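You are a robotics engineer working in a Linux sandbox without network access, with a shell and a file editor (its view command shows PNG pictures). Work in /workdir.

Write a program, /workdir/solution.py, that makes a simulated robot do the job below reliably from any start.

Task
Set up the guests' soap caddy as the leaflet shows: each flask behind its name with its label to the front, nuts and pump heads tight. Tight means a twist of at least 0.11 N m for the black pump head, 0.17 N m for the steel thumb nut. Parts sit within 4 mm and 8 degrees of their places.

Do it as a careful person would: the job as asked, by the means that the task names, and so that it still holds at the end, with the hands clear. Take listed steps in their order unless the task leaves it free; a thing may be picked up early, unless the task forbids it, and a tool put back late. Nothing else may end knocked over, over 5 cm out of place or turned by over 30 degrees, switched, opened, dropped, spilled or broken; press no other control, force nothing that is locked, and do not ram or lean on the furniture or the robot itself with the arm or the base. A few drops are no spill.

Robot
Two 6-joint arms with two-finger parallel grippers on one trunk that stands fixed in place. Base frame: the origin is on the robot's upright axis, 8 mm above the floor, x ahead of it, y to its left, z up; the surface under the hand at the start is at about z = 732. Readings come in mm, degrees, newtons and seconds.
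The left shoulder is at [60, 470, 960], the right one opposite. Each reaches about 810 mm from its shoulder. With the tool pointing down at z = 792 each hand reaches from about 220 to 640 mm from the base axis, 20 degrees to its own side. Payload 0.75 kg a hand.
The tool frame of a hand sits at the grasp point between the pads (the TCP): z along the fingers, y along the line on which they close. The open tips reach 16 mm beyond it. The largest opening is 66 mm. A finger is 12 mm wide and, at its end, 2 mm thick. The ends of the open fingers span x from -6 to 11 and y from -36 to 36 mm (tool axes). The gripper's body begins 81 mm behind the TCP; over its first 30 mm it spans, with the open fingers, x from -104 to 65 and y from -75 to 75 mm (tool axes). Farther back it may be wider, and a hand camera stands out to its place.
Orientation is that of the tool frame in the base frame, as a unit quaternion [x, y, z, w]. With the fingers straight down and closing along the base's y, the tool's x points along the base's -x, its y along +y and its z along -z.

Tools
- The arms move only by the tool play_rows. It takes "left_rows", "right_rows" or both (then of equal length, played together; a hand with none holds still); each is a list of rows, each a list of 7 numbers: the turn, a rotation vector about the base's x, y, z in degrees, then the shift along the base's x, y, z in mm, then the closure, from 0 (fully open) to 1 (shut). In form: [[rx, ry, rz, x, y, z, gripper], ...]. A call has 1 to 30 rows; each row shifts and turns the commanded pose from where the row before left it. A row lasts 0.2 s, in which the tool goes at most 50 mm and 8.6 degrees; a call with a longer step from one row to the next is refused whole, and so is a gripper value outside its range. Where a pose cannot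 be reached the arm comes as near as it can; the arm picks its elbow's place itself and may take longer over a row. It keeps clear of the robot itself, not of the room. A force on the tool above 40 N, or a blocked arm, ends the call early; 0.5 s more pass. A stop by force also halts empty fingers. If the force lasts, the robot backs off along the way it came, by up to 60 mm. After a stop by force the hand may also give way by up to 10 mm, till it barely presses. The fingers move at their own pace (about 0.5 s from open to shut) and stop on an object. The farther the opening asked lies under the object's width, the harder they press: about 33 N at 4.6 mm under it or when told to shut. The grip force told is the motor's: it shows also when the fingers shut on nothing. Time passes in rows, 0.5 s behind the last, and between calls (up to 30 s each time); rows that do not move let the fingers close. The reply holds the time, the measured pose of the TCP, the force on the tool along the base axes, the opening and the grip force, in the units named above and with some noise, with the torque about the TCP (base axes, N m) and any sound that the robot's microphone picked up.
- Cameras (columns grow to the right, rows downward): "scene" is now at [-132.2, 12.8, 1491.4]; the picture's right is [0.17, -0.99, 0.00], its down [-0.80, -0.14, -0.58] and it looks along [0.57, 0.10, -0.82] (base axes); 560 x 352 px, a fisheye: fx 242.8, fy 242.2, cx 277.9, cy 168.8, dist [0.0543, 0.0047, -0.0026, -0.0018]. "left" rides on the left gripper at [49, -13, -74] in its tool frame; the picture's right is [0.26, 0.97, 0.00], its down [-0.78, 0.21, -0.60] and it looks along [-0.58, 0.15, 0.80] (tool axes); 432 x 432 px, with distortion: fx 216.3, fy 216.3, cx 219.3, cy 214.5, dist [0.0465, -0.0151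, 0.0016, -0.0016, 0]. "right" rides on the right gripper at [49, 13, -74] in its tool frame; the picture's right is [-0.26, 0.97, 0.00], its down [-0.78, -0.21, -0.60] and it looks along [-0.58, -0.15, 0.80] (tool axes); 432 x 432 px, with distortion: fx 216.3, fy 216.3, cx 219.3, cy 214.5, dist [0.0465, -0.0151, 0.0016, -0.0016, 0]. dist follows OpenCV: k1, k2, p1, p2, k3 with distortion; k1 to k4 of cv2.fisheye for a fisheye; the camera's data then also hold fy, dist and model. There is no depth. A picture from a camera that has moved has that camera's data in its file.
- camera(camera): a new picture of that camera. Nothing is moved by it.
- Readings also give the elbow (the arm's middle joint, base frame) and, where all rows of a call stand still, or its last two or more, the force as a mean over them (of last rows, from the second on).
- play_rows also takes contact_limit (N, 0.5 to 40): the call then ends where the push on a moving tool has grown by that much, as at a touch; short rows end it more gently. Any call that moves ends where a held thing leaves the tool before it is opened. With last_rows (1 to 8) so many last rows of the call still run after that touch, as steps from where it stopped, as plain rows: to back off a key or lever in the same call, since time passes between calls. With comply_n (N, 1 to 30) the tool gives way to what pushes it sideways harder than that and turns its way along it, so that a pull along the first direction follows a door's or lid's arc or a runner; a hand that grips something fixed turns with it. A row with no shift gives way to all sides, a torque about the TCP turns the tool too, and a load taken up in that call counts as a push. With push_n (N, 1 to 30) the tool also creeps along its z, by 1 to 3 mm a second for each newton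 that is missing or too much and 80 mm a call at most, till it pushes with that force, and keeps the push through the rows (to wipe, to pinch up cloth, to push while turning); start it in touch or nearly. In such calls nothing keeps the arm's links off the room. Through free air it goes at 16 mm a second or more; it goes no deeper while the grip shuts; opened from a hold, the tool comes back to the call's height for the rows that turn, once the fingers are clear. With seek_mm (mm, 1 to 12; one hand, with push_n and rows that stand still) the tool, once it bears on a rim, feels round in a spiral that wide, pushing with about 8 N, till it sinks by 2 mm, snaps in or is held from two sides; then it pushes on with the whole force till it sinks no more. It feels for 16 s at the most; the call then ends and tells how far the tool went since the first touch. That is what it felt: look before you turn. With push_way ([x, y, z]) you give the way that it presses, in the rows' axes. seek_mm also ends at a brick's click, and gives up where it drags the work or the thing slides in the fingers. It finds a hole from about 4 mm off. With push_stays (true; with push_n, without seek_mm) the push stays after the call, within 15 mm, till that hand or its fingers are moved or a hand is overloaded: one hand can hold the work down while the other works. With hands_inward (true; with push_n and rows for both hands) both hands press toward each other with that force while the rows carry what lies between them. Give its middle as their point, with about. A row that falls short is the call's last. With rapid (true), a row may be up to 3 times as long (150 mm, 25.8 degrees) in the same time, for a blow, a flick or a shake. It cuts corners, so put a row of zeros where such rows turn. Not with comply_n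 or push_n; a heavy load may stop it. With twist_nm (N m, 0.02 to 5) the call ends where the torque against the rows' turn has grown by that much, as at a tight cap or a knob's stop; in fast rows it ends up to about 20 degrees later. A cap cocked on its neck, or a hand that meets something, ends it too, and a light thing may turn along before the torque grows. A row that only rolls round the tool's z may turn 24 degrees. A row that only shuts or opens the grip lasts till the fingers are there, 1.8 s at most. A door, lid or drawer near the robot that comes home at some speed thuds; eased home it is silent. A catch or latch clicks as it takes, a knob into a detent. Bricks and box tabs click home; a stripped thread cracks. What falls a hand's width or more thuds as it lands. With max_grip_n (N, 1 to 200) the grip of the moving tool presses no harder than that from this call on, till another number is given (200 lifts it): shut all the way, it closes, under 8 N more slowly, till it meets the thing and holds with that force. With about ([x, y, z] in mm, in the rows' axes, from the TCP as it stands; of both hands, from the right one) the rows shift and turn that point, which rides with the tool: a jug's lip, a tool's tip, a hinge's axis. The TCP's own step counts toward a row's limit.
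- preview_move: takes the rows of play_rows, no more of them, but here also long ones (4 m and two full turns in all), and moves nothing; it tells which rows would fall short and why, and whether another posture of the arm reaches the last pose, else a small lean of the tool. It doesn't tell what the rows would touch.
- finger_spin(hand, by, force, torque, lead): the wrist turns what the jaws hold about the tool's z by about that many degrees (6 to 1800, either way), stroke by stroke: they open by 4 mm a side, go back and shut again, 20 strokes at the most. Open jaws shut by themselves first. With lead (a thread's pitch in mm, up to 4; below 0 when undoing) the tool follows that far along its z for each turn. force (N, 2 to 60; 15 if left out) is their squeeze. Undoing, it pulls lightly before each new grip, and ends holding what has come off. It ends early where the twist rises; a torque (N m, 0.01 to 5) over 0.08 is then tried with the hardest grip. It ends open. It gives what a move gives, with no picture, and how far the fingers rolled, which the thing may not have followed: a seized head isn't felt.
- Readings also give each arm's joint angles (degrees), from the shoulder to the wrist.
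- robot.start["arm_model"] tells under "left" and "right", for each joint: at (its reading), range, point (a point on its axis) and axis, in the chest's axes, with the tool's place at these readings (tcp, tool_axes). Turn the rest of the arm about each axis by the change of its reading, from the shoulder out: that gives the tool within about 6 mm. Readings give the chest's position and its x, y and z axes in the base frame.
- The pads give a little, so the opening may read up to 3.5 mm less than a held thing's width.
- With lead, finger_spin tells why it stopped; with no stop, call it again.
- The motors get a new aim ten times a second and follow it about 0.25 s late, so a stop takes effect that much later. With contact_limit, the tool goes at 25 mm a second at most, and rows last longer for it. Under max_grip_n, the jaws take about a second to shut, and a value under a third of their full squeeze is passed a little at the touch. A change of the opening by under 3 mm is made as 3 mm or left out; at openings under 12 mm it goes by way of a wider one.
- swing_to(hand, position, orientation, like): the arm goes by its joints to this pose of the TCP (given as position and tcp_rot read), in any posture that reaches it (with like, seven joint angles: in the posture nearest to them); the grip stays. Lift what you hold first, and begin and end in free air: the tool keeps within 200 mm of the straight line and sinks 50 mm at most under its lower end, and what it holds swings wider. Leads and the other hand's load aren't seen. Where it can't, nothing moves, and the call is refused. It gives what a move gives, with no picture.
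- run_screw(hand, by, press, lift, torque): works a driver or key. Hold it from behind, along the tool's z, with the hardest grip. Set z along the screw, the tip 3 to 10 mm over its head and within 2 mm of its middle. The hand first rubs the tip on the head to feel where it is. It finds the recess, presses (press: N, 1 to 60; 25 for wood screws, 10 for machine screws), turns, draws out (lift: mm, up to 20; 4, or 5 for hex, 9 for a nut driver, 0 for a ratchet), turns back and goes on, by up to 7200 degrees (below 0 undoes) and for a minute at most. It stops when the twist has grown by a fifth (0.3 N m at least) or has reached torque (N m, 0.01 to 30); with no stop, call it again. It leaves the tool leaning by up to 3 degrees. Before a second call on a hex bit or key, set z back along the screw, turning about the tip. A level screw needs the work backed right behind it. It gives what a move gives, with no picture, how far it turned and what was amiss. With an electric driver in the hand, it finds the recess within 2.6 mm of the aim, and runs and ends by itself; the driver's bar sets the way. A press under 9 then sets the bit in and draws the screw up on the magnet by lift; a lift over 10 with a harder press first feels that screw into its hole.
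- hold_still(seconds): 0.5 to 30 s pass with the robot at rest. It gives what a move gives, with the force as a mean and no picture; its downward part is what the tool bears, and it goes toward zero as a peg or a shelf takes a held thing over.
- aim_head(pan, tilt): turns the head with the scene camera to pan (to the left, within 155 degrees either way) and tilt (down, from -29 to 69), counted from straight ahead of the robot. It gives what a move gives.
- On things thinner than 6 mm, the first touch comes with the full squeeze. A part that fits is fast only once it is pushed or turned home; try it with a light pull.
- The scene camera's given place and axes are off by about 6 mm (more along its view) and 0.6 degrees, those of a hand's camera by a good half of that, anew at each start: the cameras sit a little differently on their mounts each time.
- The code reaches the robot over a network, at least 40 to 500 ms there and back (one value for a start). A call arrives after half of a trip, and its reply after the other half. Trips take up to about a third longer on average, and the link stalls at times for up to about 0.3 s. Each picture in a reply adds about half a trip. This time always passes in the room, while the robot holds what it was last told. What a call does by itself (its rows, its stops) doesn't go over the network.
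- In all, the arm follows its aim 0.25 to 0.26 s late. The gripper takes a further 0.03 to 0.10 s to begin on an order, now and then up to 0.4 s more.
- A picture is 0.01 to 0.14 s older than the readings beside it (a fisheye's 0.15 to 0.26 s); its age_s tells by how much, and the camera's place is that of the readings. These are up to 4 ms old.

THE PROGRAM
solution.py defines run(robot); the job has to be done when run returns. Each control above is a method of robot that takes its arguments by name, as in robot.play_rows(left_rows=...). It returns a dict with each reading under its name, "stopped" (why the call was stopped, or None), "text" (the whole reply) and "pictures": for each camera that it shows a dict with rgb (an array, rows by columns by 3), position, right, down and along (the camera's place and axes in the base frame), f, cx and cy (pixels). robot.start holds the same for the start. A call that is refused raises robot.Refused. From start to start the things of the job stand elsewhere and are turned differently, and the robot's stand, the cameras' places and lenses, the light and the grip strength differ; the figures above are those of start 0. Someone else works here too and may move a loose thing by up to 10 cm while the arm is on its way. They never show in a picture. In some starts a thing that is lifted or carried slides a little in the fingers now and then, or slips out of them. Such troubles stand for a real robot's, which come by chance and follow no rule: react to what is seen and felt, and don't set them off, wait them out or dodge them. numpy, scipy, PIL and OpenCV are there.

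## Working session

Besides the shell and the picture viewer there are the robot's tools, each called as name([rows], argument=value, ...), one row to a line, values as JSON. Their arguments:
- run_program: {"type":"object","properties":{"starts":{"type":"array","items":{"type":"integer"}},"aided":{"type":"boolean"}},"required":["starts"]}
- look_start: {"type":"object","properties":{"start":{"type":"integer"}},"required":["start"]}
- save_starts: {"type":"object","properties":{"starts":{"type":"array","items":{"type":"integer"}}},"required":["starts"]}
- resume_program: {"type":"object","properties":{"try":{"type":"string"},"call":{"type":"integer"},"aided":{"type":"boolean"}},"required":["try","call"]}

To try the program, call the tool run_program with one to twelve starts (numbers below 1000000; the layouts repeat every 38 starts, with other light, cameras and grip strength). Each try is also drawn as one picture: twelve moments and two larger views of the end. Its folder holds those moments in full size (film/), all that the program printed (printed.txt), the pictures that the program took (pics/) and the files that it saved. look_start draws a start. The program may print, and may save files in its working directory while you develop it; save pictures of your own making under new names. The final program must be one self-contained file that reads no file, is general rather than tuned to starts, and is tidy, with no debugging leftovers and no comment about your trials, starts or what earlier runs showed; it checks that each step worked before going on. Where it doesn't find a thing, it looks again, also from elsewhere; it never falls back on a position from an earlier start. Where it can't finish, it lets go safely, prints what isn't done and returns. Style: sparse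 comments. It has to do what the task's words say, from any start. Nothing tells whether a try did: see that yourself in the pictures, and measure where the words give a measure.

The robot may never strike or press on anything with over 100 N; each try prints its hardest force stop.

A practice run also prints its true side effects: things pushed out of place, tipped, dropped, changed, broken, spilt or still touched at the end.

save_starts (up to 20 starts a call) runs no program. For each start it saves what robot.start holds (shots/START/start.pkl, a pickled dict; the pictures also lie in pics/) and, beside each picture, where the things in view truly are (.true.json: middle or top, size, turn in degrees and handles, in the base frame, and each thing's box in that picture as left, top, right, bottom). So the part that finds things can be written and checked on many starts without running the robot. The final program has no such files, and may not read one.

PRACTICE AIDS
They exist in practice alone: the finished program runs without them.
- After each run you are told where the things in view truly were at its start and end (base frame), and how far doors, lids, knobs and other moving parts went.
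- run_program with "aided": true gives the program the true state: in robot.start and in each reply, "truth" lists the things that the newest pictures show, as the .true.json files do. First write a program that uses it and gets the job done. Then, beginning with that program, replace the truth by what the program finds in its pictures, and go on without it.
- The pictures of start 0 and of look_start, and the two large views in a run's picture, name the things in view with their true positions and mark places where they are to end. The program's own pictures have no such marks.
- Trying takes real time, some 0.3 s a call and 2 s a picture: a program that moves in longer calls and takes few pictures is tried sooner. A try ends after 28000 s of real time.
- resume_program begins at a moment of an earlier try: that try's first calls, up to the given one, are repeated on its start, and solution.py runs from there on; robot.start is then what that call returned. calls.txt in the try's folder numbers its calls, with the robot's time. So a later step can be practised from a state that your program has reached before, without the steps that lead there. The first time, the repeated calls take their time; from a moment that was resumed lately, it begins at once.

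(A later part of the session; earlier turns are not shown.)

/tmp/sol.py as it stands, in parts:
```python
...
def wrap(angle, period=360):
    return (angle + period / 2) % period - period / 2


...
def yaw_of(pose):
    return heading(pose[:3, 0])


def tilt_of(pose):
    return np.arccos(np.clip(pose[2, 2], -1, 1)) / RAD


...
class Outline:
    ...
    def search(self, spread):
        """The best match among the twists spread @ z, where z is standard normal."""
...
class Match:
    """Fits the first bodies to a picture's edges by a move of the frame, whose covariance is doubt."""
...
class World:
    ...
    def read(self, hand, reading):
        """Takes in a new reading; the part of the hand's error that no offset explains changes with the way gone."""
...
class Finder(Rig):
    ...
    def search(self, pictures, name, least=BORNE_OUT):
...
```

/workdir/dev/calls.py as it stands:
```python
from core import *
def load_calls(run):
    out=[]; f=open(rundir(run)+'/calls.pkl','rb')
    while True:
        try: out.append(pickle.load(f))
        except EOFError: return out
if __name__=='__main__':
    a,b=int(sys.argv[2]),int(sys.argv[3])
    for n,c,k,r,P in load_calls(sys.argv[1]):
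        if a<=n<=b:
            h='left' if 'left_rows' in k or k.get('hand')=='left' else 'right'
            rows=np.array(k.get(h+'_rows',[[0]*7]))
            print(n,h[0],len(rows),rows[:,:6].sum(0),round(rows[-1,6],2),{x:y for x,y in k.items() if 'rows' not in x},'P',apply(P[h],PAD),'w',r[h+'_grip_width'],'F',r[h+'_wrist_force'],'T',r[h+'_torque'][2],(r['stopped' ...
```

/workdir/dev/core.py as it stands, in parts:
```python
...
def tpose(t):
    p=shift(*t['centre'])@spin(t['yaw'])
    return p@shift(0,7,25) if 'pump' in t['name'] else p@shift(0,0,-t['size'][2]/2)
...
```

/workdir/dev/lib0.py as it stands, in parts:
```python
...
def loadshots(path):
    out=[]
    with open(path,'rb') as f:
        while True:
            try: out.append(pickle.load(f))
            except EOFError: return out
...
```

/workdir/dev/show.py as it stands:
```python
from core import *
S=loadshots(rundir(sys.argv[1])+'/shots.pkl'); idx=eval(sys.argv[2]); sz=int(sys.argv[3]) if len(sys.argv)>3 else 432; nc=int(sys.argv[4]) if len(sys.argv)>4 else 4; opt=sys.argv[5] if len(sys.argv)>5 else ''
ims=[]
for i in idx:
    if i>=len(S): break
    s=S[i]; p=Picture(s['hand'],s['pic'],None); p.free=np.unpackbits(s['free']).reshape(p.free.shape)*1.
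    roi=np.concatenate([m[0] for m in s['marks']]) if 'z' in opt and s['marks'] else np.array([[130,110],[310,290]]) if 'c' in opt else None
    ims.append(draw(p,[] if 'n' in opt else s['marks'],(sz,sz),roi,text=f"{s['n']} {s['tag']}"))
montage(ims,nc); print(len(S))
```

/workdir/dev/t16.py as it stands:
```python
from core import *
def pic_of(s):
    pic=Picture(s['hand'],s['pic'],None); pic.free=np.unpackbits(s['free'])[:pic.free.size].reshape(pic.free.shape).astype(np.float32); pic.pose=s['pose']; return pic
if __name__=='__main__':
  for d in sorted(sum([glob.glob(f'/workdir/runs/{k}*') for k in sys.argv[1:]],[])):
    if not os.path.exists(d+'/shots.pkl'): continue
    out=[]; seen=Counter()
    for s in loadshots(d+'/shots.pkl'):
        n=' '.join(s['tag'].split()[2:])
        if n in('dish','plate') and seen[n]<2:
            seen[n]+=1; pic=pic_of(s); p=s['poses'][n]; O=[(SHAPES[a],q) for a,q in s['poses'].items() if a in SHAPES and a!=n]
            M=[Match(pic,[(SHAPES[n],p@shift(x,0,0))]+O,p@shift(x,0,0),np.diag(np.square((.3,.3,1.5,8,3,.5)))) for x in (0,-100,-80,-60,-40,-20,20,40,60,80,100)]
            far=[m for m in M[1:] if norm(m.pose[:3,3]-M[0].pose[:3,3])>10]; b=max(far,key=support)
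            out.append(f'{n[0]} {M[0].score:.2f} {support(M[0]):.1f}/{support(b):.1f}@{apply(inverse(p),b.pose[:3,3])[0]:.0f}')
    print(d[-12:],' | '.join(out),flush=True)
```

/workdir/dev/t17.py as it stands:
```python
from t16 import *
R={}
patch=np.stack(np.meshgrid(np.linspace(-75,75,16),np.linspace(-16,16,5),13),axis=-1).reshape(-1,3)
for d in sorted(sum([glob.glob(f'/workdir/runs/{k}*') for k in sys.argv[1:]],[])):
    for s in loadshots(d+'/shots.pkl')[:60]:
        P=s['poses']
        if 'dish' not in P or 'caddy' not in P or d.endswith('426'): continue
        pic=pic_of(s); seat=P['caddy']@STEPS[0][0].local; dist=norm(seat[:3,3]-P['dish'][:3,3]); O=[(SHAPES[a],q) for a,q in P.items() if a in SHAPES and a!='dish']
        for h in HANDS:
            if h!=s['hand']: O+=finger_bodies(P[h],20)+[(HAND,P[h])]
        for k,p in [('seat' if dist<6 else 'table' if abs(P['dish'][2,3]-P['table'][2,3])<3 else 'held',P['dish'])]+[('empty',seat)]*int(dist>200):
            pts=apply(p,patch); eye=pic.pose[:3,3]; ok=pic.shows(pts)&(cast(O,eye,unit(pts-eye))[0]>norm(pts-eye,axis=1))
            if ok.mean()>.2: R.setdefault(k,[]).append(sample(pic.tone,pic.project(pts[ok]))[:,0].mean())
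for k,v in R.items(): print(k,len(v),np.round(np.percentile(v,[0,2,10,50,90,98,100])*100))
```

```bash
cd /workdir/dev; grep -nE "Setback|^==" ../runs/064_start422/log.txt | tail -12 | cut -c1-150; awk '/== .*pump .*to teal/{f=1} f' ../runs/064_start422/log.txt | grep -vE "plain|step" | cut -c1-220 | tail -n +14 | head -48
```

```text
329:Setback at the left thumb nut: the second nut is not where it was
351:== [655] second nut right lean -135 w23 to table cost 11.9 [ 330.  -170.    11.5] 180 False
370:== [687] second nut left lean -38 w23 to caddy cost 1.4 [-112.    25.2  143. ] 60 True
417:== [824] third pump right lean 45 w31.5 to teal flask cost 1.8 [  0.   0. 134.] 3 True
456:Setback at the pump head on the teal flask: the third pump does not sit right
477:Setback at the pump head on the teal flask: the third pump does not sit right
491:== [1004] second pump right lean 38 w31.5 to pink flask cost 1.4 [  0.   0. 134.] 3 True
551:== [1164] first pump right lean 20 w31.5 to orange flask cost 0.3 [  0.   0. 134.] 3 True
611:Setback at the pump head on the teal flask: the third pump does not sit right
632:Setback at the pump head on the teal flask: the third pump does not sit right
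653:Setback at the pump head on the teal flask: the third pump does not sit right
674:Setback at the pump head on the teal flask: the third pump does not sit right
  [863] stroke third pump r45 w30.8  18/25 sum 18  Tz 0.16 g33 y[12] F [ -5. -14.   2.] pad [ 0.1 -1.3 16.2]
#224 [869] left whole 0.60/2147/1.1 | plate 0.78/574/0.6 | third  0.70/236/5.4 e[-0.7  5.8  0.1  0.6]
  [877] stroke third pump l0 w30.8  242/242 sum 260  Tz 0.06 g32 y[-106] F [ 4. -6.  1.] pad [-1.5 -0.2 12.8]
#225 [883] left whole 0.68/1249/1.8 | plate 0.80/412/0.8 | third  0.57/190/3.5 e[ 0.7  6.6  0.5 -0. ]
  [890] stroke third pump l0 w31.2  242/242 sum 503  Tz 0.03 g34 y[136] F [ 4. -5. -1.] pad [-0.2  0.8 14.4]
#226 [896] left whole 0.63/1939/1.8 | plate 0.79/542/1.3 | third  0.74/238/5.0 e[0.7 5.5 0.7 0.4]
  [902] stroke third pump l0 w31.2  214/217 sum 716 STOP Tz -0.02 g33 y[-10] F [-3.  4.  0.] pad [-0.6 -0.3 12.6]
#227 [908] left whole 0.61/2026/1.7 | plate 0.77/581/0.8 | third  0.74/204/4.1 e[-0.1  6.3  1.   0.4]
  [914] stroke third pump l0 w31.2 FIRM 9/14 sum 725 STOP Tz 0.00 g33 y[-3] F [-2.  2. -0.] pad [ 0.2  1.  11.5]
#228 [919] left whole 0.61/2070/1.1 | plate 0.77/590/0.4 | third  0.70/204/3.8 e[0.  6.1 0.8 0.3]
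  [925] stroke third pump l0 w31.2 FIRM 1/14 sum 726 STOP Tz 0.00 g33 y[-3] F [-3.  3. -2.] pad [ 0.  -0.2 12.8]
#229 [928] left whole 0.63/2239/1.2 | plate 0.78/605/0.5 | third  0.75/195/2.5 e[-0.2  5.7  0.3  2.5]
#230 [929] right whole 0.43/192/1.6 | stand 0.74/84/1.4 | third  0.00/0/0.0 e[-0.1  6.   0.   2.5]
  [929] left third pump [-0.  -0.  -0.3  0.1 -0.2 -2.8]
Setback at the pump head on the teal flask: the third pump does not sit right
** CHECKPOINT 929 t 1869.2 cpu 148 recover
** CHECKPOINT 957 t 1919.2 cpu 150 recovered
#242 [960] left whole 0.63/2070/1.0 | plate 0.78/587/0.7 | third  0.79/216/0.8 e[-0.2  5.6  0.1  3.2]
  [965] stroke third pump l0 w31.2 FIRM 2/14 sum 728 STOP Tz 0.00 g33 y[-3] F [-1.  2. -0.] pad [-0.6  1.2 11.6]
#243 [970] left whole 0.62/2066/0.6 | plate 0.77/573/0.6 | third  0.75/206/3.9 e[0.5 6.2 1.4 0.4]
  [974] stroke third pump l0 w31.2 FIRM 2/14 sum 730 STOP Tz 0.00 g33 y[-3] F [-2.  4. -2.] pad [-0.7  0.7 15.8]
#244 [977] left whole 0.63/2190/1.5 | plate 0.78/607/0.7 | third  0.77/192/2.2 e[0.1 5.8 0.4 2.5]
#245 [978] right whole 0.50/103/1.2 | stand 0.75/180/2.0 | third  0.00/0/0.0 e[0.1 5.9 0.1 2.5]
  [978] left third pump [ 0.  -0.  -0.1  0.  -0.1 -2.8]
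Setback at the pump head on the teal flask: the third pump does not sit right
** CHECKPOINT 978 t 1953.1 cpu 151 recover
** CHECKPOINT 1004 t 1997.3 cpu 153 recovered
== [1004] second pump right lean 38 w31.5 to pink flask cost 1.4 [  0.   0. 134.] 3 True
#257 [1007] right stand 0.69/687/2.9 | second 0.66/324/1.3 e[-0.1  8.5 -0.  -0.3]
#258 [1010] right stand 0.70/692/0.7 | second 0.66/321/0.7 e[ 0.3  8.6 -0.  -0.4]
#259 [1012] right stand 0.69/782/1.0 | second 0.67/384/1.4 e[ 0.8  8.7 -0.1 -0.3]
#260 [1016] right stand 0.79/66/1.2 | second 0.65/532/1.0 e[ 0.9  6.8  0.7 -0.6]
#261 [1018] right whole 0.68/500/2.7 | plate 0.80/160/1.2 | pink f 0.29/46/0.2 | orange 0.69/123/3.5 | first  0.60/108/1.3 | second 0.51/537/0.8 e[1.6 6.  1.8 1.9]
#262 [1019] right whole 0.69/510/1.2 | plate 0.80/163/0.7 | pink f 0.32/50/0.5 | orange 0.70/124/1.5 | first  0.60/106/0.7 | second 0.51/537/0.3 e[1.7 5.8 1.9 2.5]
#263 [1030] right whole 0.60/760/1.0 | plate 0.76/236/1.3 | pink f 0.31/134/3.1 | orange 0.63/134/1.2 | first  0.57/114/0.7 | second 0.53/513/0.4 e[1.6 5.8 2.5 2.2]
#264 [1035] right whole 0.57/1690/1.6 | plate 0.71/670/1.0 | pink f 0.22/240/2.1 | orange 0.52/324/2.1 | first  0.47/84/2.0 | second 0.67/368/0.4 e[1.3 5.3 1.8 1.5]
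#265 [1037] right whole 0.54/1821/1.3 | plate 0.70/737/1.3 | teal f 0.59/26/2.1 | pink f 0.30/240/5.0 | orange 0.55/372/1.9 | first  0.42/81/1.5 | caddy 0.43/41/1.7 e[0.8 7.1 1.2 0.7] | second 0.68/302/0.5 e[1.3 5.4 2.2 
  [1042] lowered second pump [-0.7 -0.4 -0.2 -0.8  0.4  7.9] [0.9, 2.2, 5.3] 30.8
#266 [1044] right whole 0.54/1858/1.0 | plate 0.70/701/0.4 | teal f 0.76/16/0.2 | pink f 0.23/249/4.7 | orange 0.53/340/2.0 | first  0.44/87/0.7 | second 0.59/324/1.2 e[ 1.1  6.1  1.9 -0.3]
  [1051] lowered second pump [-0.5 -0.3  0.4 -1.3  0.1  3.1] [-1.6, -2.8, 1.5] 30.8
#267 [1053] right whole 0.54/1732/1.2 | plate 0.66/733/1.8 | teal f 0.63/62/1.4 | pink f 0.44/192/2.5 | orange 0.45/399/2.3 | first  0.41/62/1.4 | caddy 0.48/72/1.0 e[0.6 6.8 1.9 0.7] | second 0.69/350/2.6 e[0.9 6.4 1.6 
  [1053] down second pump [-1.1 -0.2  0.7 -0.2  0.8  0.1] [0.0, 2.6, 5.2] 30.8
  [1054] stroke second pump r38 w30.8  25/25 sum 25  Tz 0.10 g33 y[20] F [ -6. -10.   1.] pad [-0.8 -1.6 18.6]
#268 [1060] left whole 0.61/3115/1.5 | plate 0.76/765/1.9 | stand 0.71/27/0.7 | second 0.70/237/2.7 e[-1.3  6.4  0.5  0.6]
  [1066] stroke second pump l20 w31.2  120/120 sum 145  Tz 0.11 g33 y[139] F [-9.  8. -2.] pad [-0.1  2.3 12.3]
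#269 [1071] left whole 0.60/3182/0.8 | plate 0.76/778/1.5 | stand 0.56/46/1.0 | second 0.68/276/2.4 e[-0.3  5.7  1.   0.7]
  [1075] stroke second pump l20 w31.2  120/120 sum 264  Tz 0.11 g33 y[-102] F [-9.  7. -1.] pad [-0.2 -2.7 15. ]
#270 [1080] left whole 0.64/2394/1.0 | plate 0.78/667/1.7 | stand 0.79/105/0.6 | second 0.75/267/3.1 e[0.6 4.8 1.2 0.8]
```

```bash
cd /workdir/dev; timeout 400 python3 t17.py 064 062; awk '/== .*pump .*to orange/{f=1} f' ../runs/064_start424/log.txt | grep -E "^==|stroke|left .* pump \[|down|lowered" | cut -c1-150 | head -18; grep -E "^== .*pump" ../runs/064_start424/log.txt; echo; awk '/== .*pump .*to pink/{f=1} f' ../runs/064_start416/log.txt | grep -E "^==|stroke|left .* pump \[|down|lowered" | cut -c1-150 | head -16
```

```text
table 119 [ 28.  42.  55.  91. 121. 132. 150.]
held 217 [ 27.  30.  44.  72. 110. 140. 212.]
seat 454 [ 16.  27.  41.  62. 100. 124. 189.]
empty 26 [ 4.  5.  7. 13. 32. 39. 44.]
== [628] second pump right lean 30 w31.5 to orange flask cost 5.6 [  0.   0. 134.] 60 False
  [667] lowered second pump [-0.8 -0.6 -0.   0.8 -0.1  0.6] [-3.5, -1.7, 0.9] 31.3
  [669] down second pump [ 0.4  0.2  0.3 -0.7  0.4  0.7] [9.5, 7.5, 3.2] 31.3
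== [673] second pump right lean 52 w31.5 to teal flask cost 3.0 [  0.   0. 134.] 3 True
  [715] lowered second pump [-0.8 -0.6  0.   0.4 -0.9  3.2] [-2.5, -3.8, 1.4] 30.6
  [717] down second pump [ 0.4 -0.3  0.9 -2.1  0.5  1.2] [2.1, 4.7, 7.5] 30.6
  [718] stroke second pump r52 w30.6  25/25 sum 25  Tz 0.12 g33 y[21] F [ -9. -13.   2.] pad [ 0.8  0.5 13.1]
  [729] stroke second pump l30 w31.3  90/90 sum 115  Tz 0.13 g33 y[110] F [-11.   6.  -1.] pad [ 1.2  0.4 14.1]
  [739] stroke second pump l38 w31.3  128/128 sum 243  Tz 0.16 g33 y[-123] F [-12.   6.  -0.] pad [-0.1 -1.  14.2]
  [749] stroke second pump l30 w31.3  90/90 sum 333  Tz 0.12 g33 y[-33] F [-12.   7.   0.] pad [ 0.1  0.6 13.8]
  [758] stroke second pump l30 w31.3  112/112 sum 445  Tz 0.14 g33 y[80] F [-11.   7.  -1.] pad [ 0.4  1.  14.1]
  [768] stroke second pump l45 w31.3  135/135 sum 580  Tz 0.16 g33 y[-147] F [-12.   6.   1.] pad [-1.  -1.5 12.7]
  [779] stroke second pump l30 w31.3  112/112 sum 692  Tz 0.14 g32 y[-35] F [-12.   8.  -1.] pad [ 0.5  0.4 14.1]
  [791] stroke second pump l30 w31.3  25/28 sum 717 STOP Tz 0.00 g33 y[-9] F [-5.  6. -1.] pad [-0.9  0.4 16.3]
  [801] stroke second pump l20 w31.0 FIRM 2/14 sum 719 STOP Tz -0.05 g32 y[-8] F [-5.  6. -2.] pad [-0.6  0.3 14.5]
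  [811] stroke second pump l20 w31.0 FIRM 3/14 sum 722 STOP Tz -0.03 g33 y[-6] F [0. 0. 0.] pad [-0.1 -0.2 13.1]
  [815] left second pump [-0.1 -0.  12.8  0.1 -0.1 -5. ]
== [815] first pump right lean 45 w31.5 to pink flask cost 2.3 [  0.   0. 134.] 3 True
== [628] second pump right lean 30 w31.5 to orange flask cost 5.6 [  0.   0. 134.] 60 False
== [673] second pump right lean 52 w31.5 to teal flask cost 3.0 [  0.   0. 134.] 3 True
== [815] first pump right lean 45 w31.5 to pink flask cost 2.3 [  0.   0. 134.] 3 True
== [988] third pump right lean 52 w31.5 to orange flask cost 13.5 [  0.   0. 134.] -100 False
== [1060] third pump right lean 70 w31.5 to orange flask cost 4.0 [  0.   0. 134.] 3 True

== [936] second pump right lean 45 w21 to pink flask cost 3.2 [  0.   0. 134.] 3 True
  [983] lowered second pump [-0.6 -0.4 -0.2 -0.9  0.9  8.6] [-0.6, 0.1, 4.7] 20.2
  [996] lowered second pump [-0.4 -0.5  0.4 -0.6  0.6  7.8] [-0.6, -1.0, 4.1] 20.4
  [1008] lowered second pump [-1.6 -1.6 -0.2 -0.3 -1.8  1.8] [-5.1, -7.7, 2.2] 20.2
  [1010] down second pump [ 0.3  0.1 -0.6 -1.   0.1  1.6] [4.1, 8.9, 2.9] 20.2
  [1011] stroke second pump r45 w20.2  45/45 sum 45  Tz 0.10 g33 y[30] F [ -6. -14.   0.] pad [ 0.9 -0.5 46.8]
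  [1021] stroke second pump r45 w30.7  105/105 sum 150  Tz 0.12 g33 y[133] F [ -6. -14.   0.] pad [ 0.8 -1.  14.1]
  [1032] stroke second pump l20 w30.7  128/128 sum 278  Tz 0.04 g32 y[-100] F [-10.   8.  -0.] pad [ 0.5 -0.8 14.8]
  [1045] stroke second pump l20 w31.2  83/82 sum 361  Tz 0.05 g34 y[-17] F [-10.   8.  -0.] pad [ 0.4 -1.1 12.5]
  [1054] stroke second pump l20 w31.2  120/120 sum 481  Tz 0.05 g33 y[101] F [-10.  10.   0.] pad [ 1.1  0.8 12.1]
  [1066] stroke second pump r38 w31.2  98/98 sum 578  Tz 0.11 g33 y[-162] F [ -6. -14.   0.] pad [-0.7 -0.9 14.4]
  [1079] stroke second pump l20 w31.2  82/82 sum 661  Tz 0.10 g33 y[-80] F [-12.  10.   2.] pad [-0.7 -1.2 14.1]
  [1090] stroke second pump l20 w30.7  52/52 sum 713 STOP Tz 0.18 g33 y[-28] F [-7.  6.  0.] pad [ 1.4 -0.8 13. ]
  [1101] stroke second pump l20 w31.2 FIRM 13/14 sum 726  Tz 0.29 g33 y[-15] F [  9. -12.   0.] pad [-0.8  1.6 15.9]
  [1110] stroke second pump l20 w31.2 FIRM 1/14 sum 728 STOP Tz -0.08 g33 y[-13] F [-6.  8. -2.] pad [-0.2  0.9 15.3]
  [1121] stroke second pump l10 w30.7 FIRM 8/14 sum 736 STOP Tz -0.01 g33 y[-13] F [-9.  9. -5.] pad [ 0.3  1.4 14.9]
```

```bash
cd /workdir/dev; awk '/== \[988\]/{f=1} f' ../runs/064_start424/log.txt | grep -vE "step" | sed -E 's/(whole|plate|teal f|pink f|orange|stand|first |second|caddy) [0-9.\/]+( e\[[^]]*\])? \| //g' | cut -c1-150 | head -50
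```

```text
== [988] third pump right lean 52 w31.5 to orange flask cost 13.5 [  0.   0. 134.] -100 False
#191 [992] right third  0.52/303/1.5 e[ 71.3 -40.9  -4.8 -27.6]
#192 [995] right third  0.53/322/0.4 e[ 71.2 -41.2  -4.9 -27.5]
#193 [997] right third  0.42/398/1.4 e[ 71.4 -41.5  -5.  -27.3]
#194 [1002] right third  0.68/441/1.6 e[ 73.7 -42.9  -5.5 -27.4]
#195 [1005] right third  0.59/543/1.6 e[ 2.4 -6.9 -6.8  0.3]
#196 [1008] right third  0.58/542/0.5 e[ 2.7 -6.3 -6.2  0. ]
#197 [1018] right third  0.62/537/0.7 e[ 2.9 -6.6 -6.5 -0.1]
#198 [1020] right third  0.59/405/0.6 e[ 3.4 -7.7 -6.7  0.6]
#199 [1022] right third  0.61/366/0.8 e[ 4.5 -8.4 -6.3  0.3]
  [1031] lowered third pump [ 0.9  0.8  0.  -0.2  0.5  8.4] [-0.1, -2.1, 6.4] 31.3
#200 [1033] right third  0.61/368/1.3 e[ 4.1 -6.4 -6.   0.7]
  [1043] lowered third pump [-0.5 -0.6  0.3 -1.   1.1  8.2] [-6.0, -6.4, 6.2] 31.3
#201 [1045] right third  0.57/382/0.5 e[ 4.5 -7.  -6.5  1. ]
  [1054] lowered third pump [-1.3 -0.7 -0.6 -0.  -2.8  1. ] [-1.4, -1.3, 1.2] 31.3
#202 [1056] right third  0.58/351/1.8 e[ 4.9 -8.2 -5.6  0.7]
  [1056] down third pump [-0.6 -0.3 -0.  -0.7 -2.   1.3] [-0.3, 4.7, 8.7] 31.3
#203 [1060] right third  0.58/300/1.3 e[ 4.2 -7.5 -5.5  0.6]
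== [1060] third pump right lean 70 w31.5 to orange flask cost 4.0 [  0.   0. 134.] 3 True
#204 [1063] right third  0.59/279/1.3 e[ 4.4 -7.7 -5.4  0.4]
#205 [1065] right third  0.63/302/2.1 e[ 5.2 -7.2 -5.8  0.2]
#206 [1067] right third  0.60/369/1.8 e[ 4.4 -6.8 -6.   0.2]
#207 [1072] right third  0.48/520/1.0 e[ 3.5 -7.3 -6.2  0.3]
#208 [1075] right third  0.46/518/1.3 e[ 3.5 -5.3 -7.5  0.2]
#209 [1077] right third  0.47/516/1.1 e[ 2.7 -4.8 -8.   0.7]
#210 [1086] right third  0.50/522/1.8 e[ 2.8 -5.  -9.1  1. ]
#211 [1090] right third  0.57/361/2.3 e[ 2.7 -5.8 -7.3  0.8]
#212 [1092] right third  0.62/318/0.7 e[ 1.9 -6.6 -8.6  1.1]
  [1100] lowered third pump [ 1.1  0.5 -0.  -0.9  0.4  3.4] [0.6, -0.3, 1.6] 31.0
#213 [1102] right third  0.79/111/1.5 e[ 1.9 -6.5 -8.6 -0. ]
  [1102] down third pump [-0.7  1.1 -0.1  1.8  0.   1.7] [-10.0, -2.9, 4.2] 31.0
  [1103] stroke third pump r70 w31.0  25/25 sum 25  Tz 0.21 g33 y[25] F [ 7.  3. -5.] pad [-2.9  0.7 16.6]
#214 [1108] right third  0.70/218/3.6 e[-1.6 -7.1 -4.9 -0. ]
  [1113] stroke third pump r30 w30.6  112/112 sum 137  Tz 0.17 g33 y[135] F [ -9. -12.   3.] pad [ 1.2  1.4 16.4]
#215 [1118] right third  0.64/236/4.0 e[-1.3 -6.7 -5.2  0.2]
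  [1123] stroke third pump r30 w31.3  105/105 sum 242  Tz 0.12 g34 y[-119] F [ -8. -12.  -0.] pad [-0.9  0.3 13.5]
#216 [1128] right third  0.66/176/2.4 e[-1.5 -6.7 -5.1 -0.2]
  [1138] stroke third pump r38 w31.3  112/112 sum 354  Tz 0.14 g34 y[-8] F [-6. -9.  4.] pad [-0.9 -0.6 13.5]
#217 [1143] right third  0.73/282/2.4 e[-0.9 -6.1 -5.9 -0.2]
  [1149] stroke third pump r30 w31.0  53/52 sum 407  Tz 0.12 g34 y[43] F [-10. -11.   0.] pad [-0.6  0.6 17.1]
#218 [1154] right third  0.64/230/2.6 e[ 0.8 -6.6 -4.5 -0.4]
  [1159] stroke third pump r30 w31.3  105/105 sum 512  Tz 0.11 g32 y[151] F [ -8. -11.   0.] pad [-0.4  0.1 13.4]
#219 [1164] right third  0.68/246/3.8 e[-0.1 -7.3 -4.4  0.1]
  [1169] stroke third pump r30 w31.3  90/90 sum 602  Tz 0.09 g32 y[-122] F [ -9. -11.   1.] pad [-0.9 -0.6 16.3]
#220 [1174] right third  0.63/198/2.4 e[-2.1 -7.3 -4.9  0. ]
  [1179] stroke third pump r38 w31.3  112/112 sum 714  Tz 0.14 g33 y[-9] F [-7. -9.  2.] pad [ 0.3  0.7 14.6]
#221 [1184] right third  0.78/238/2.5 e[-1.  -6.6 -5.3 -0.1]
  [1188] stroke third pump r20 w30.6 FIRM 14/14 sum 728  Tz 0.07 g33 y[4] F [-9. -8.  1.] pad [-0.9  0.4 15.2]
#222 [1193] right third  0.68/278/1.9 e[ 4.3 -6.5 -5.6 -0.2]
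  [1200] stroke third pump r30 w31.0 FIRM 14/14 sum 741  Tz 0.24 g33 y[17] F [-8. -8.  0.] pad [-0.7 -0.6 15.1]
```

```bash
cd /workdir/dev; awk '/\[1200\] stroke/{f=1} f' ../runs/064_start424/log.txt | grep -E "stroke|left" | grep -v '^#' | cut -c1-150 | head; cat > t18.py <<'E'
import glob,re,sys,numpy as np
# per pump: first stroke lean/force, final yaw, sum
for d in sorted(sum([glob.glob(f'/workdir/runs/{k}*') for k in sys.argv[1:]],[])):
    try: L=open(d+'/log.txt').read().split('\n')
    except: continue
    out=[];cur=None
    for l in L:
        if l.startswith('==') and 'pump' in l: cur=dict(lean=l.split('lean ')[1].split()[0],w=l.split(' w')[1].split()[0],S=[])
        m=re.search(r'down .* pump \[(.*?)\]',l)
        if m and cur: cur['z']=m.group(1).split()[-1]
        m=re.search(r'stroke .* pump .* sum (\d+) .*y\[(-?\d+)\]',l)
        if m and cur: cur['S'].append((int(m[1]),int(m[2])))
        if re.search(r'left .* pump \[',l) and cur and cur['S']:
            out.append(f"{cur['lean']}/{cur['w'][:2]} z{cur.get('z')} {cur['S'][0][1]-cur['S'][0][0]}>{cur['S'][-1][1]}"); cur=None
    if out: print(d[-12:],' | '.join(out))
E
python3 t18.py 059 060 061 062 063 064
```

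```text
  [1200] stroke third pump r30 w31.0 FIRM 14/14 sum 741  Tz 0.24 g33 y[17] F [-8. -8.  0.] pad [-0.7 -0.6 15.1]
  [1210] stroke third pump r30 w31.0 FIRM 12/14 sum 754 STOP Tz 0.04 g33 y[28] F [4. 4. 1.] pad [-0.7  0.3 15.3]
  [1224] stroke third pump r30 w31.0 FIRM 1/14 sum 755 STOP Tz -0.09 g33 y[28] F [-11.  -7.  -1.] pad [ 0.9 -1.  17. ]
  [1228] left third pump [  0.3  -0.1 -29.    0.3  -0.   -4.7]
062_start402 45/31 z0.9 -4>-1 | 45/31 z0.5 -5>-2 | 70/31 z0.1 -1>2
062_start403 30/31 z1.6 -2>-1 | 38/21 z2.7 -7>-4 | 30/31 z-0.1 -6>-4
062_start405 52/21 z2.1 -6>-4 | 38/31 z0.7 -6>-3 | 30/31 z1.2 -7>-3
062_start406 52/21 z1.7 -6>-5 | 30/31 z-0.3 -6>-4 | 0/31 z2.3 -4>-2
062_start407 70/31 z0.1 -5>-3 | 52/31 z0.4 -6>-9 | 30/31 z-0.1 -7>-3
062_start408 38/31 z0.7 -3>0 | 38/31 z1.1 -3>2 | 30/31 z1.8 -8>-6
062_start409 38/31 z2.2 -1>1 | 70/31 z0.9 -3>-2 | 38/31 z-0. -4>-2
062_start410 38/21 z2.1 -7>-4 | 30/31 z1.1 -21>-26 | 30/31 z1.7 -3>-1
062_start411 30/31 z0.7 -4>0 | 20/31 z0.8 -5>-1 | 38/31 z0.5 -7>-6
062_start413 52/31 z0.9 -3>-2 | 20/31 z0.7 -8>-6 | 0/31 z0.7 -3>-2
062_start414 38/31 z0.8 -5>0 | 45/31 z0.9 -3>-3 | 20/31 z1.5 -6>-3
063_start386 38/21 z2.4 -6>-4 | 30/31 z0.9 -7>-3 | 60/31 z0.8 -4>-3
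063_start412 52/31 z1.5 -91>-91 | 45/31 z0.5 -8>-5
063_start414 38/31 z1.6 -4>-2 | 52/31 z0.7 -3>-6
063_start421 30/31 z2. -8>-5 | 70/31 z0.4 -4>-2 | 30/31 z1.3 -2>2
063_start596 52/31 z0.9 -5>-3 | 52/21 z0.8 -8>-5 | 20/31 z1.5 -7>-6
064_start404 10/31 z1.4 0>1 | 0/31 z1.4 -5>-4 | 0/31 z0.9 -2>-1
064_start412 30/31 z1.5 -4>1 | 45/31 z1. -7>-5 | -38/31 z2.7 -3>-4
064_start416 38/31 z1.4 -3>-1 | 45/21 z1.6 -15>-13 | 30/31 z0.6 -8>-4
064_start418 -20/31 z4.1 -4>-2 | 20/31 z2. -2>1
064_start419 20/31 z1.2 -5>-2 | 0/31 z1.2 -3>-3 | 0/31 z0.4 -3>-1
064_start420 20/31 z2.2 -6>-4 | 20/31 z1.3 -5>0
064_start422 45/31 z1.7 -6>-3 | 38/31 z0.1 -5>-3 | 20/31 z0.9 -5>-3
064_start423 38/31 z1.2 -5>-1 | 20/31 z1.2 -8>-5 | 0/31 z1.3 -5>-1
064_start424 52/31 z1.2 -4>-6 | 45/31 z0.6 -6>-6 | 70/31 z1.7 0>28
064_start425 38/31 z1.4 1>2 | 38/31 z1.2 -2>-1 | 45/31 z1.8 -14>-10
064_start427 0/31 z2.3 -3>-3 | 0/31 z1.1 -4>-3 | 0/31 z-0.3 -2>-1
```

```bash
cd /workdir/dev; g(){ awk "/== .*pump .*to $2.*True/{f=1} f" ../runs/$1/log.txt | sed '/stroke/q' | grep -vE "step" | sed -E 's/(whole|plate|teal f|pink f|orange|stand|first |second|third |caddy) [0-9.\/]+( e\[[^]]*\])? \| //g' | cut -c1-130 | tail -9; echo; }; g 064_start416 pink; g 064_start425 orange; g 062_start410 pink
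```

```text
#223 [974] right second 0.51/324/1.2 e[-8.9  6.  -6.3  1.1]
  [983] lowered second pump [-0.6 -0.4 -0.2 -0.9  0.9  8.6] [-0.6, 0.1, 4.7] 20.2
#224 [985] right second 0.52/348/1.1 e[-10.    5.6  -6.5   1.5]
  [996] lowered second pump [-0.4 -0.5  0.4 -0.6  0.6  7.8] [-0.6, -1.0, 4.1] 20.4
#225 [998] right second 0.54/332/1.3 e[-10.4   6.6  -5.8   0. ]
  [1008] lowered second pump [-1.6 -1.6 -0.2 -0.3 -1.8  1.8] [-5.1, -7.7, 2.2] 20.2
#226 [1010] right second 0.49/363/1.2 e[-12.3   6.   -6.2   0.5]
  [1010] down second pump [ 0.3  0.1 -0.6 -1.   0.1  1.6] [4.1, 8.9, 2.9] 20.2
  [1011] stroke second pump r45 w20.2  45/45 sum 45  Tz 0.10 g33 y[30] F [ -6. -14.   0.] pad [ 0.9 -0.5 46.8]

#244 [1255] left first  0.64/504/0.9 e[-9.1  6.6  3.1  0.7]
#245 [1256] left first  0.64/501/0.4 e[-9.3  6.5  3.2  0.7]
#246 [1268] left first  0.65/500/0.7 e[-9.7  5.7  1.8  1.2]
#247 [1272] left first  0.58/339/0.4 e[-9.3  5.3  2.7  1. ]
#248 [1275] left first  0.54/292/0.3 e[-9.   5.4  2.9  1.3]
  [1282] lowered first pump [-0.1  0.3 -0.  -0.1 -0.2  1.2] [-0.5, 0.3, 6.3] 31.1
#249 [1284] left first  0.57/315/0.8 e[-10.5   4.8   3.5   1.4]
  [1284] down first pump [ 0.1 -0.1 -1.4  0.3 -1.1  1.8] [-0.7, -3.8, 11.3] 31.1
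  [1285] stroke first pump l45 w31.1  23/25 sum 23 STOP Tz -0.09 g24 y[9] F [-5.  6. -3.] pad [ 0.2 -3.5 12.9]

#173 [883] right second 0.57/482/2.0 e[-19.3   0.1   2.2  -1.6]
#174 [885] right second 0.68/495/1.2 e[-19.1   3.    2.3   0.2]
#175 [887] right second 0.64/502/0.9 e[-18.9   3.2   2.5  -0.5]
#176 [889] right second 0.50/327/1.1 e[-18.7   3.5   1.8   0. ]
#177 [891] right second 0.51/333/1.1 e[-17.8   3.1   2.   -0.1]
  [898] lowered second pump [-0.3 -0.4  0.2  0.2 -0.9  1.3] [-4.8, -4.0, 2.2] 30.7
#178 [900] right second 0.65/334/1.0 e[-18.2   2.6   2.3  -0.9]
  [900] down second pump [ 0.8  0.3 -0.1 -0.9  1.   1.1] [-2.4, -0.1, 8.3] 30.7
  [901] stroke second pump r30 w30.7  45/45 sum 45  Tz 0.14 g33 y[24] F [ -9. -11.   0.] pad [-0.4 -0.6 13.2]
```

```bash
cd /workdir/dev; g(){ awk "/== .*pump .*to $2.*True/{f=1} f" ../runs/$1/log.txt | sed '/stroke/q' | grep -vE "step" | sed -E 's/(whole|plate|teal f|pink f|orange|stand|first |second|third |caddy) [0-9.\/]+( e\[[^]]*\])? \| //g' | cut -c1-130 | head -7; echo; }; g 064_start416 pink; g 064_start425 orange; g 062_start410 pink; python3 show.py 062_start410 "[171,172,173,176]" 300 4 z
```

```text
== [936] second pump right lean 45 w21 to pink flask cost 3.2 [  0.   0. 134.] 3 True
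#215 [940] right second 0.78/326/2.0 e[-0.9  3.6 -5.8 -1.2]
#216 [942] right second 0.78/322/0.7 e[-1.2  3.7 -5.8 -1.2]
#217 [944] right second 0.68/393/1.0 e[-1.4  3.7 -6.1 -1.1]
#218 [951] right second 0.66/408/0.8 e[-2.   2.  -7.6 -0.1]
#219 [953] right second 0.57/404/0.9 e[-7.9  6.1 -6.3 -0.5]
#220 [956] right second 0.59/404/1.1 e[-8.7  6.5 -5.7 -0.5]

== [1238] first pump left lean 45 w31.5 to orange flask cost 2.4 [  0.   0. 134.] 3 True
#240 [1243] left first  0.57/264/2.4 e[-9.5  5.9  2.7  0.2]
#241 [1245] left first  0.59/264/1.1 e[-9.1  5.8  2.8  0.2]
#242 [1247] left first  0.59/318/1.2 e[-8.9  5.5  2.6  0.1]
#243 [1253] left first  0.67/482/1.3 e[-8.8  5.2  3.   1.1]
#244 [1255] left first  0.64/504/0.9 e[-9.1  6.6  3.1  0.7]
#245 [1256] left first  0.64/501/0.4 e[-9.3  6.5  3.2  0.7]

== [872] second pump right lean 30 w31.5 to pink flask cost 0.6 [  0.   0. 134.] 3 True
#170 [875] right second 0.76/272/2.0 e[-18.7   1.4   2.4  -2.2]
#171 [877] right second 0.69/302/1.2 e[-19.6   1.6   2.3  -2.4]
#172 [879] right second 0.55/375/0.8 e[-19.2   1.5   2.3  -2.3]
#173 [883] right second 0.57/482/2.0 e[-19.3   0.1   2.2  -1.6]
#174 [885] right second 0.68/495/1.2 e[-19.1   3.    2.3   0.2]
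#175 [887] right second 0.64/502/0.9 e[-18.9   3.2   2.5  -0.5]

226
```

View /workdir/pics/m.png

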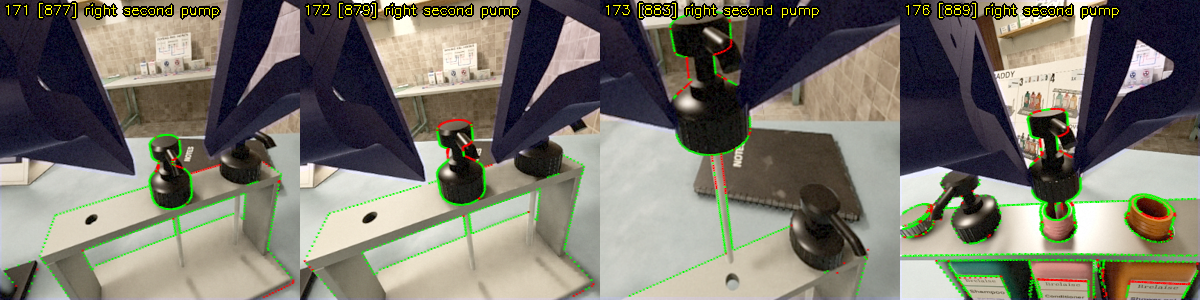

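```bash
cd /workdir/runs; grep -hE "choose .* pump stand .* True" 06[0-4]*/log.txt | sed -E 's/.* e\[ *([-0-9.]+).*/\1/' | python3 -c "
import sys,numpy as np; v=np.abs([float(l) for l in sys.stdin if l[0] in '-0123456789']); print(len(v),np.percentile(v,[50,90,95,99,100]))"; grep -E "choose .* pump stand" 062_start410/log.txt 064_start425/log.txt | cut -c1-200; grep -E "^==.*pump|Setback" 064_start425/log.txt 062_start410/log.txt | cut -c1-150; grep -B2 "Setback" 064_start425/log.txt | cut -c1-200
```

```text
95 [ 0.8    2.18   2.76  15.728 19.3  ]
062_start410/log.txt:   choose first pump stand [0.17, 0.13, 0.17, 0.18, 0.12, 0.12, 0.19, 0.17] True [ 645.8 -399.   845.1]  e[ 0.2  2.5 -0.1 -2.9]
062_start410/log.txt:   choose second pump stand [0.07, 0.09, 0.09, 0.12, 0.1, 0.08, 0.12, 0.11] True [ 618.7 -342.9  844.9]  e[-15.5   2.4   1.   -3.1]
062_start410/log.txt:   choose third pump stand [0.2, 0.19, 0.19, 0.25, 0.2, 0.19, 0.26, 0.2] True [ 592.2 -287.   844.8]  e[-0.8  2.9  0.9 -3.2]
064_start425/log.txt:   choose first pump stand [0.1, 0.09, 0.09, 0.17, 0.08, 0.09, 0.14] True [ 680.1 -197.6  849.5]  e[-19.3   3.8   0.4  -2.5]
064_start425/log.txt:   choose second pump stand [0.09, 0.09, 0.1, 0.16, 0.07, 0.1, 0.15] True [ 653.9 -141.3  849.4]  e[ 1.5  4.6  0.7 -2.6]
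064_start425/log.txt:   choose third pump stand [0.14, 0.17, 0.18, 0.25, 0.18, 0.2, 0.25] True [628.4 -85.2 849.1]  e[ 0.4  6.1  1.8 -2.9]
064_start425/log.txt:== [762] third pump right lean 80 w31.5 to orange flask cost 9.0 [  0.   0. 134.] 40 False
064_start425/log.txt:== [808] third pump left lean 38 w31.5 to teal flask cost 1.7 [  0.   0. 134.] 3 True
064_start425/log.txt:== [928] second pump right lean 80 w21 to orange flask cost 8.9 [  0.   0. 134.] 0 False
064_start425/log.txt:== [977] second pump left lean 38 w31.5 to pink flask cost 1.0 [  0.   0. 134.] 3 True
064_start425/log.txt:== [1153] first pump right lean 80 w31.5 to orange flask cost 9.3 [  0.   0. 134.] -20 False
064_start425/log.txt:Setback at the pump head on the orange flask: the first pump is not where it was
064_start425/log.txt:== [1185] first pump right lean 80 w21 to orange flask cost 9.9 [  0.   0. 134.] 20 False
064_start425/log.txt:== [1238] first pump left lean 45 w31.5 to orange flask cost 2.4 [  0.   0. 134.] 3 True
062_start410/log.txt:== [726] third pump right lean 38 w21 to teal flask cost 1.9 [  0.   0. 134.] 3 True
062_start410/log.txt:== [872] second pump right lean 30 w31.5 to pink flask cost 0.6 [  0.   0. 134.] 3 True
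062_start410/log.txt:Setback at the pump head on the pink flask: the right hand cannot reach so far
062_start410/log.txt:== [1066] first pump right lean 30 w31.5 to orange flask cost 0.6 [  0.   0. 134.] 3 True
== [1153] first pump right lean 80 w31.5 to orange flask cost 9.3 [  0.   0. 134.] -20 False
#217 [1158] right stand 0.18/618/1.7 | first  0.35/376/0.8 e[-19.3   4.2   3.4  -0.4]
Setback at the pump head on the orange flask: the first pump is not where it was
```

```bash
cd /workdir/dev; cat > t19.py <<'E'
from t16 import *
for d in sorted(sum([glob.glob(f'/workdir/runs/{k}*') for k in sys.argv[1:]],[])):
    if not os.path.exists(d+'/shots.pkl'): continue
    R={}
    for s in loadshots(d+'/shots.pkl'):
        n=' '.join(s['tag'].split()[2:]); h=s['hand']
        if n in PUMPS and s['reply'][h+'_grip_force']>10 and tilt_of(s['poses'][n])<12 and s['truth']:
            pic=pic_of(s); p=s['poses'][n]; O=[(SHAPES[a],q) for a,q in s['poses'].items() if a in SHAPES and a!=n]
            T=[tpose(t) for t in s['truth'] if 'pump' in t['name']]; t=min(T,key=lambda q:norm(q[:3,3]-p[:3,3]),default=None)
            if t is None or norm(t[:3,3]-p[:3,3])>25: continue
            m=Match(pic,[(SHAPES[n],p)]+O,p,np.diag(np.square((.5,.5,10,.5,.5,.5))))
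            R.setdefault(n,[]).append((wrap(yaw_of(p)-yaw_of(t)),wrap(yaw_of(m.pose)-yaw_of(t))))
    print(d[-12:],' | '.join(f'{np.mean(v,0)[0]:.0f}>{np.mean(v,0)[1]:.0f}+-{np.std(v,0)[1]:.0f}' for v in R.values()),flush=True)
E
(timeout 500 python3 t19.py 064 > /tmp/a.txt & timeout 500 python3 t19.py 062 > /tmp/b.txt; wait); cat /tmp/a.txt /tmp/b.txt
```

```text
064_start404 4>3+-3 | -0>2+-1 | 2>2+-0
064_start412 1>1+-0 | -1>-3+-2 | -0>-0+-0
064_start416 1>1+-4 | -9>-2+-0 | -2>-2+-0
064_start418 1>1+-0 | 0>0+-0 | 1>1+-1
064_start419 1>1+-0 | -1>0+-1 | 2>1+-1
064_start420 -1>-2+-0 | -1>-0+-2 | -0>-0+-1
064_start422 1>1+-1 | 1>1+-0 | -1>-1+-0
064_start423 -1>-0+-2 | -2>-2+-0 | 1>-1+-1
064_start424 -0>-2+-1 | -3>-3+-0 | 3>3+-5
064_start425 2>3+-4 | 1>1+-0 | -12>-0+-2
064_start426 
064_start427 1>1+-0 | -2>-1+-1 | 1>1+-1
062_start402 1>-0+-2 | 0>0+-0 | 4>4+-1
062_start403 1>0+-2 | -2>-2+-0 | -2>-2+-0
062_start404 
062_start405 -1>-1+-1 | -1>-1+-1 | -1>-1+-0
062_start406 -2>-1+-1 | -1>-2+-0 | 0>-0+-1
062_start407 1>1+-1 | -1>1+-1 | -1>-1+-0
062_start408 1>1+-0 | -0>-0+-1 | -3>-1+-2
062_start409 3>2+-6 | 1>1+-0 | 1>-2+-1
062_start410 -1>-1+-0 | -19>-16+-0 | 1>1+-0
062_start411 1>1+-0 | 1>0+-1 | -1>-1+-0
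062_start413 1>1+-1 | -0>-0+-0 | 2>1+-1
062_start414 0>-1+-2 | 1>0+-0 | -1>-1+-0
```

```bash
cd /workdir/dev; cat > q.sh <<'E'
#!/bin/bash
# q.sh RUN from-regex n [width]
awk "/$2/{f=1} f" ../runs/$1/log.txt | grep -vE "plain" | sed -E 's/(whole|plate|teal f|pink f|orange|stand|first |second|third |caddy) [0-9.\/]+( e\[[^]]*\])? \| //g; s/ +/ /g' | cut -c1-${4:-150} | head -$3
E
chmod +x q.sh; ./q.sh 064_start412 'CHECKPOINT 32' 32; echo; ./q.sh 064_start418 'CHECKPOINT 32' 30; python3 calls.py 064_start412 64 72 | cut -c1-200
```

```text
** CHECKPOINT 32 t 56.9 cpu 67 recovered
== [32] dish left lean 0 w1.5 to caddy cost 0.8 [ 0. -31.1 10. ] 0 True
#11 [35] left dish 0.82/348/2.1 e[178.8 -1.6 -0.9 -0.6]
#12 [37] left dish 0.82/362/0.4 e[178.8 -1.3 -0.7 -0.6]
#13 [39] left dish 0.80/387/1.5 e[178.6 -1.3 0.3 -0.9]
#14 [44] left dish 0.82/186/1.2 e[179.2 -2.1 0.6 -2. ]
#15 [49] left dish 0.77/268/7.9 e[-179. -6.3 -3.3 0. ]
#16 [50] right dish 0.53/291/1.6 e[-179.1 -5.3 -3.5 2. ]
#17 [53] left dish 0.83/268/2.5 e[-179. -4.7 -3.8 2. ]
#18 [54] right dish 0.46/292/1.7 e[-179. -3.8 -3.7 1.6]
#19 [57] left dish 0.83/261/1.2 e[-179. -5.5 -3.1 3. ]
#20 [58] right dish 0.50/296/0.8 e[-179. -5.5 -3.2 2.9]
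 step [ -0.2 1.5 -0.9 -11.1]
 step [ -0.1 -0.3 -0.1 -10.8]
 step [-0.2 -0.3 -0.3 -8.2]
 step [ 0. 0.5 -1.4 -4.2]
 step [-0.1 -2. 2.2 -3.4]
 step [ 0.2 -0.2 1.5 -3. ]
 step [ 0.2 0.5 0.5 -2. ]
 step [ 0. 0.7 0. -1.7]
 [66] lowered dish [-9.8 2.7 -0.1 -4.4 -5.2 6.7] [-6.3, 8.2, 5.9] 1.9
 [67] down dish [-9.8 3.1 0.2 0.8 0.3 9.7] [-2.4, 1.7, 2.2] 2.3
 [68] down dish [-10.1 3.3 0.1 3.2 1. 8.5] [-9.4, 11.0, 1.8] 1.9
!! [69] play_rows stopped in row 2 (left hand): the force on the tool passed its limit at 40 N (the readings are from after the stop); the commanded p
#21 [76] right stand 0.61/44/1.4 e[179.2 -2.6 -3.2 0.5]
#22 [80] left stand 0.49/110/1.5 e[179.2 -2.6 -3.2 0.8]
#23 [83] left stand 0.52/268/0.6 e[179.2 -2.6 -3.1 0.7]
 choose dish caddy [0.26, 0.17, 0.17, 0.15, 0.16, 0.21, 0.26, 0.12, 0.08, 0.27, 0.27] True [386.6 47. 743.4] e[179.6 -2.4 -1. 0.4]
 [83] left dish [ 1.5 1.9 -0.2 -3.5 0.3 2.8]
Setback at the drip dish: the dish does not sit right
** CHECKPOINT 83 t 187.6 cpu 72 recover
** CHECKPOINT 109 t 234.2 cpu 76 recovered

** CHECKPOINT 32 t 63.1 cpu 55 recovered
== [32] dish left lean 0 w1.5 to table cost 4.5 [290. 160. 0.] 90 False
#11 [35] left dish 0.85/270/1.9 e[-0.6 -2.6 -1.2 -5. ]
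#12 [37] left dish 0.85/363/0.6 e[-0.8 -2.4 -1.4 -4.9]
#13 [39] left dish 0.84/382/2.0 e[-0.9 -2. -1.9 -4.4]
#14 [44] left dish 0.85/206/0.9 e[-0.3 -1.2 -1. -3.5]
#15 [46] left dish 0.83/202/2.1 e[ 0.4 -4.3 -3.3 -2.7]
#16 [49] left dish 0.83/200/1.3 e[ 0.1 -3.6 -3.9 -2.5]
 step [ -0.4 1.2 -0.3 -10.7]
 step [ 0.3 0.8 -1.5 -9.1]
 step [ 0.3 0.2 0.4 -7.6]
 step [-0.1 0.9 0.4 -3.6]
 step [-0.1 0.5 0.5 -3.7]
 step [-0.2 -0.8 -0.2 -1.7]
 step [-0.2 -0.9 0.3 -1.6]
 [56] lowered dish [ 0. -0.2 0.2 0.9 -0.3 1.6] [-0.7, 2.4, 10.3] 2.0
#17 [60] left dish 0.82/346/0.9 e[ 0.1 -3.6 -1.7 -5.9]
== [60] dish right lean -30 w1.5 to caddy cost 1.2 [ 0. -31.1 10. ] 0 True
#18 [64] right dish 0.83/387/1.4 e[-0.2 -3.5 -1.5 -4.8]
#19 [66] right dish 0.84/423/1.1 e[-0.2 -3.2 -1.5 -4.7]
#20 [68] right dish 0.83/440/1.1 e[-0.3 -3.8 -2.1 -4.6]
#21 [72] right dish 0.83/240/3.1 e[ 0.5 -4.4 -2.9 -4.8]
#22 [77] right dish 0.84/354/1.8 e[ 0.1 -0.7 -4.8 -3.9]
#23 [78] left dish 0.46/356/2.2 e[ 0. -0.7 -3.2 -3.7]
#24 [80] right dish 0.84/354/0.9 e[ 0.6 -0. -4. -4.2]
#25 [81] left dish 0.46/350/2.4 e[ 0.5 -0.1 -3.7 -4.6]
#26 [83] right dish 0.84/352/0.8 e[ 0.4 -0. -2.9 -3.5]
#27 [84] left dish 0.58/314/2.4 e[ 0.5 -1.1 -2.7 -3.8]
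 step [ 0.4 -1.7 -0.6 -12.6]
 step [ -0.2 0. -0.3 -11.8]
64 l 3 [ 0.7  0.9 -0.2 -2.8  2.3 -2.5] 1.0 {} P [366.2  49.  762.7] w 1.9 F [1.5, -3.4, 1.6] T 0.01 
65 l 3 [ 0.5 -0.1  0.2  0.5  1.6 -2.7] 1.0 {} P [365.6  49.9 761.8] w 1.9 F [-3.0, 4.5, 3.5] T 0.05 
66 l 3 [ 0.1 -0.1  0.3  1.5  1.2 -2.7] 1.0 {} P [365.4  50.3 761.5] w 1.9 F [-6.3, 8.2, 5.9] T -0.03 
67 l 5 [-0.4 -0.5  0.2  7.  -8.8  8.9] 1.0 {} P [370.   44.1 764.5] w 2.3 F [-2.4, 1.7, 2.2] T 0.1 
68 l 3 [-0.2  0.2  0.   2.4 -4.7  0.6] 1.0 {} P [370.3  41.7 763.4] w 1.9 F [-9.4, 11.0, 1.8] T 0.04 
69 l 3 [-0.3 -0.5  0.1 -1.3 -1.7  9. ] 1.0 {} P [370.4  41.9 763.3] w 1.9 F [1.8, -0.1, 1.6] T 0.05 stopped in row 2 (left hand): the force on the too
70 l 3 [0. 0. 0. 0. 0. 0.] 0.73 {} P [370.6  41.6 762.4] w 17.9 F [2.8, -3.6, -0.9] T -0.02 
71 l 8 [ -2.4  -2.1   1.   15.2 -10.9  84.8] 0.73 {} P [383.   32.3 829.6] w 17.9 F [-2.2, 2.1, -3.4] T -0.04 
72 l 24 [  -1.9  -13.4  100.3 -123.1  397.1  230.6] 0.73 {} P [ 264.5  408.5 1085.6] w 17.9 F [5.1, -2.1, 3.2] T -0.04 
```

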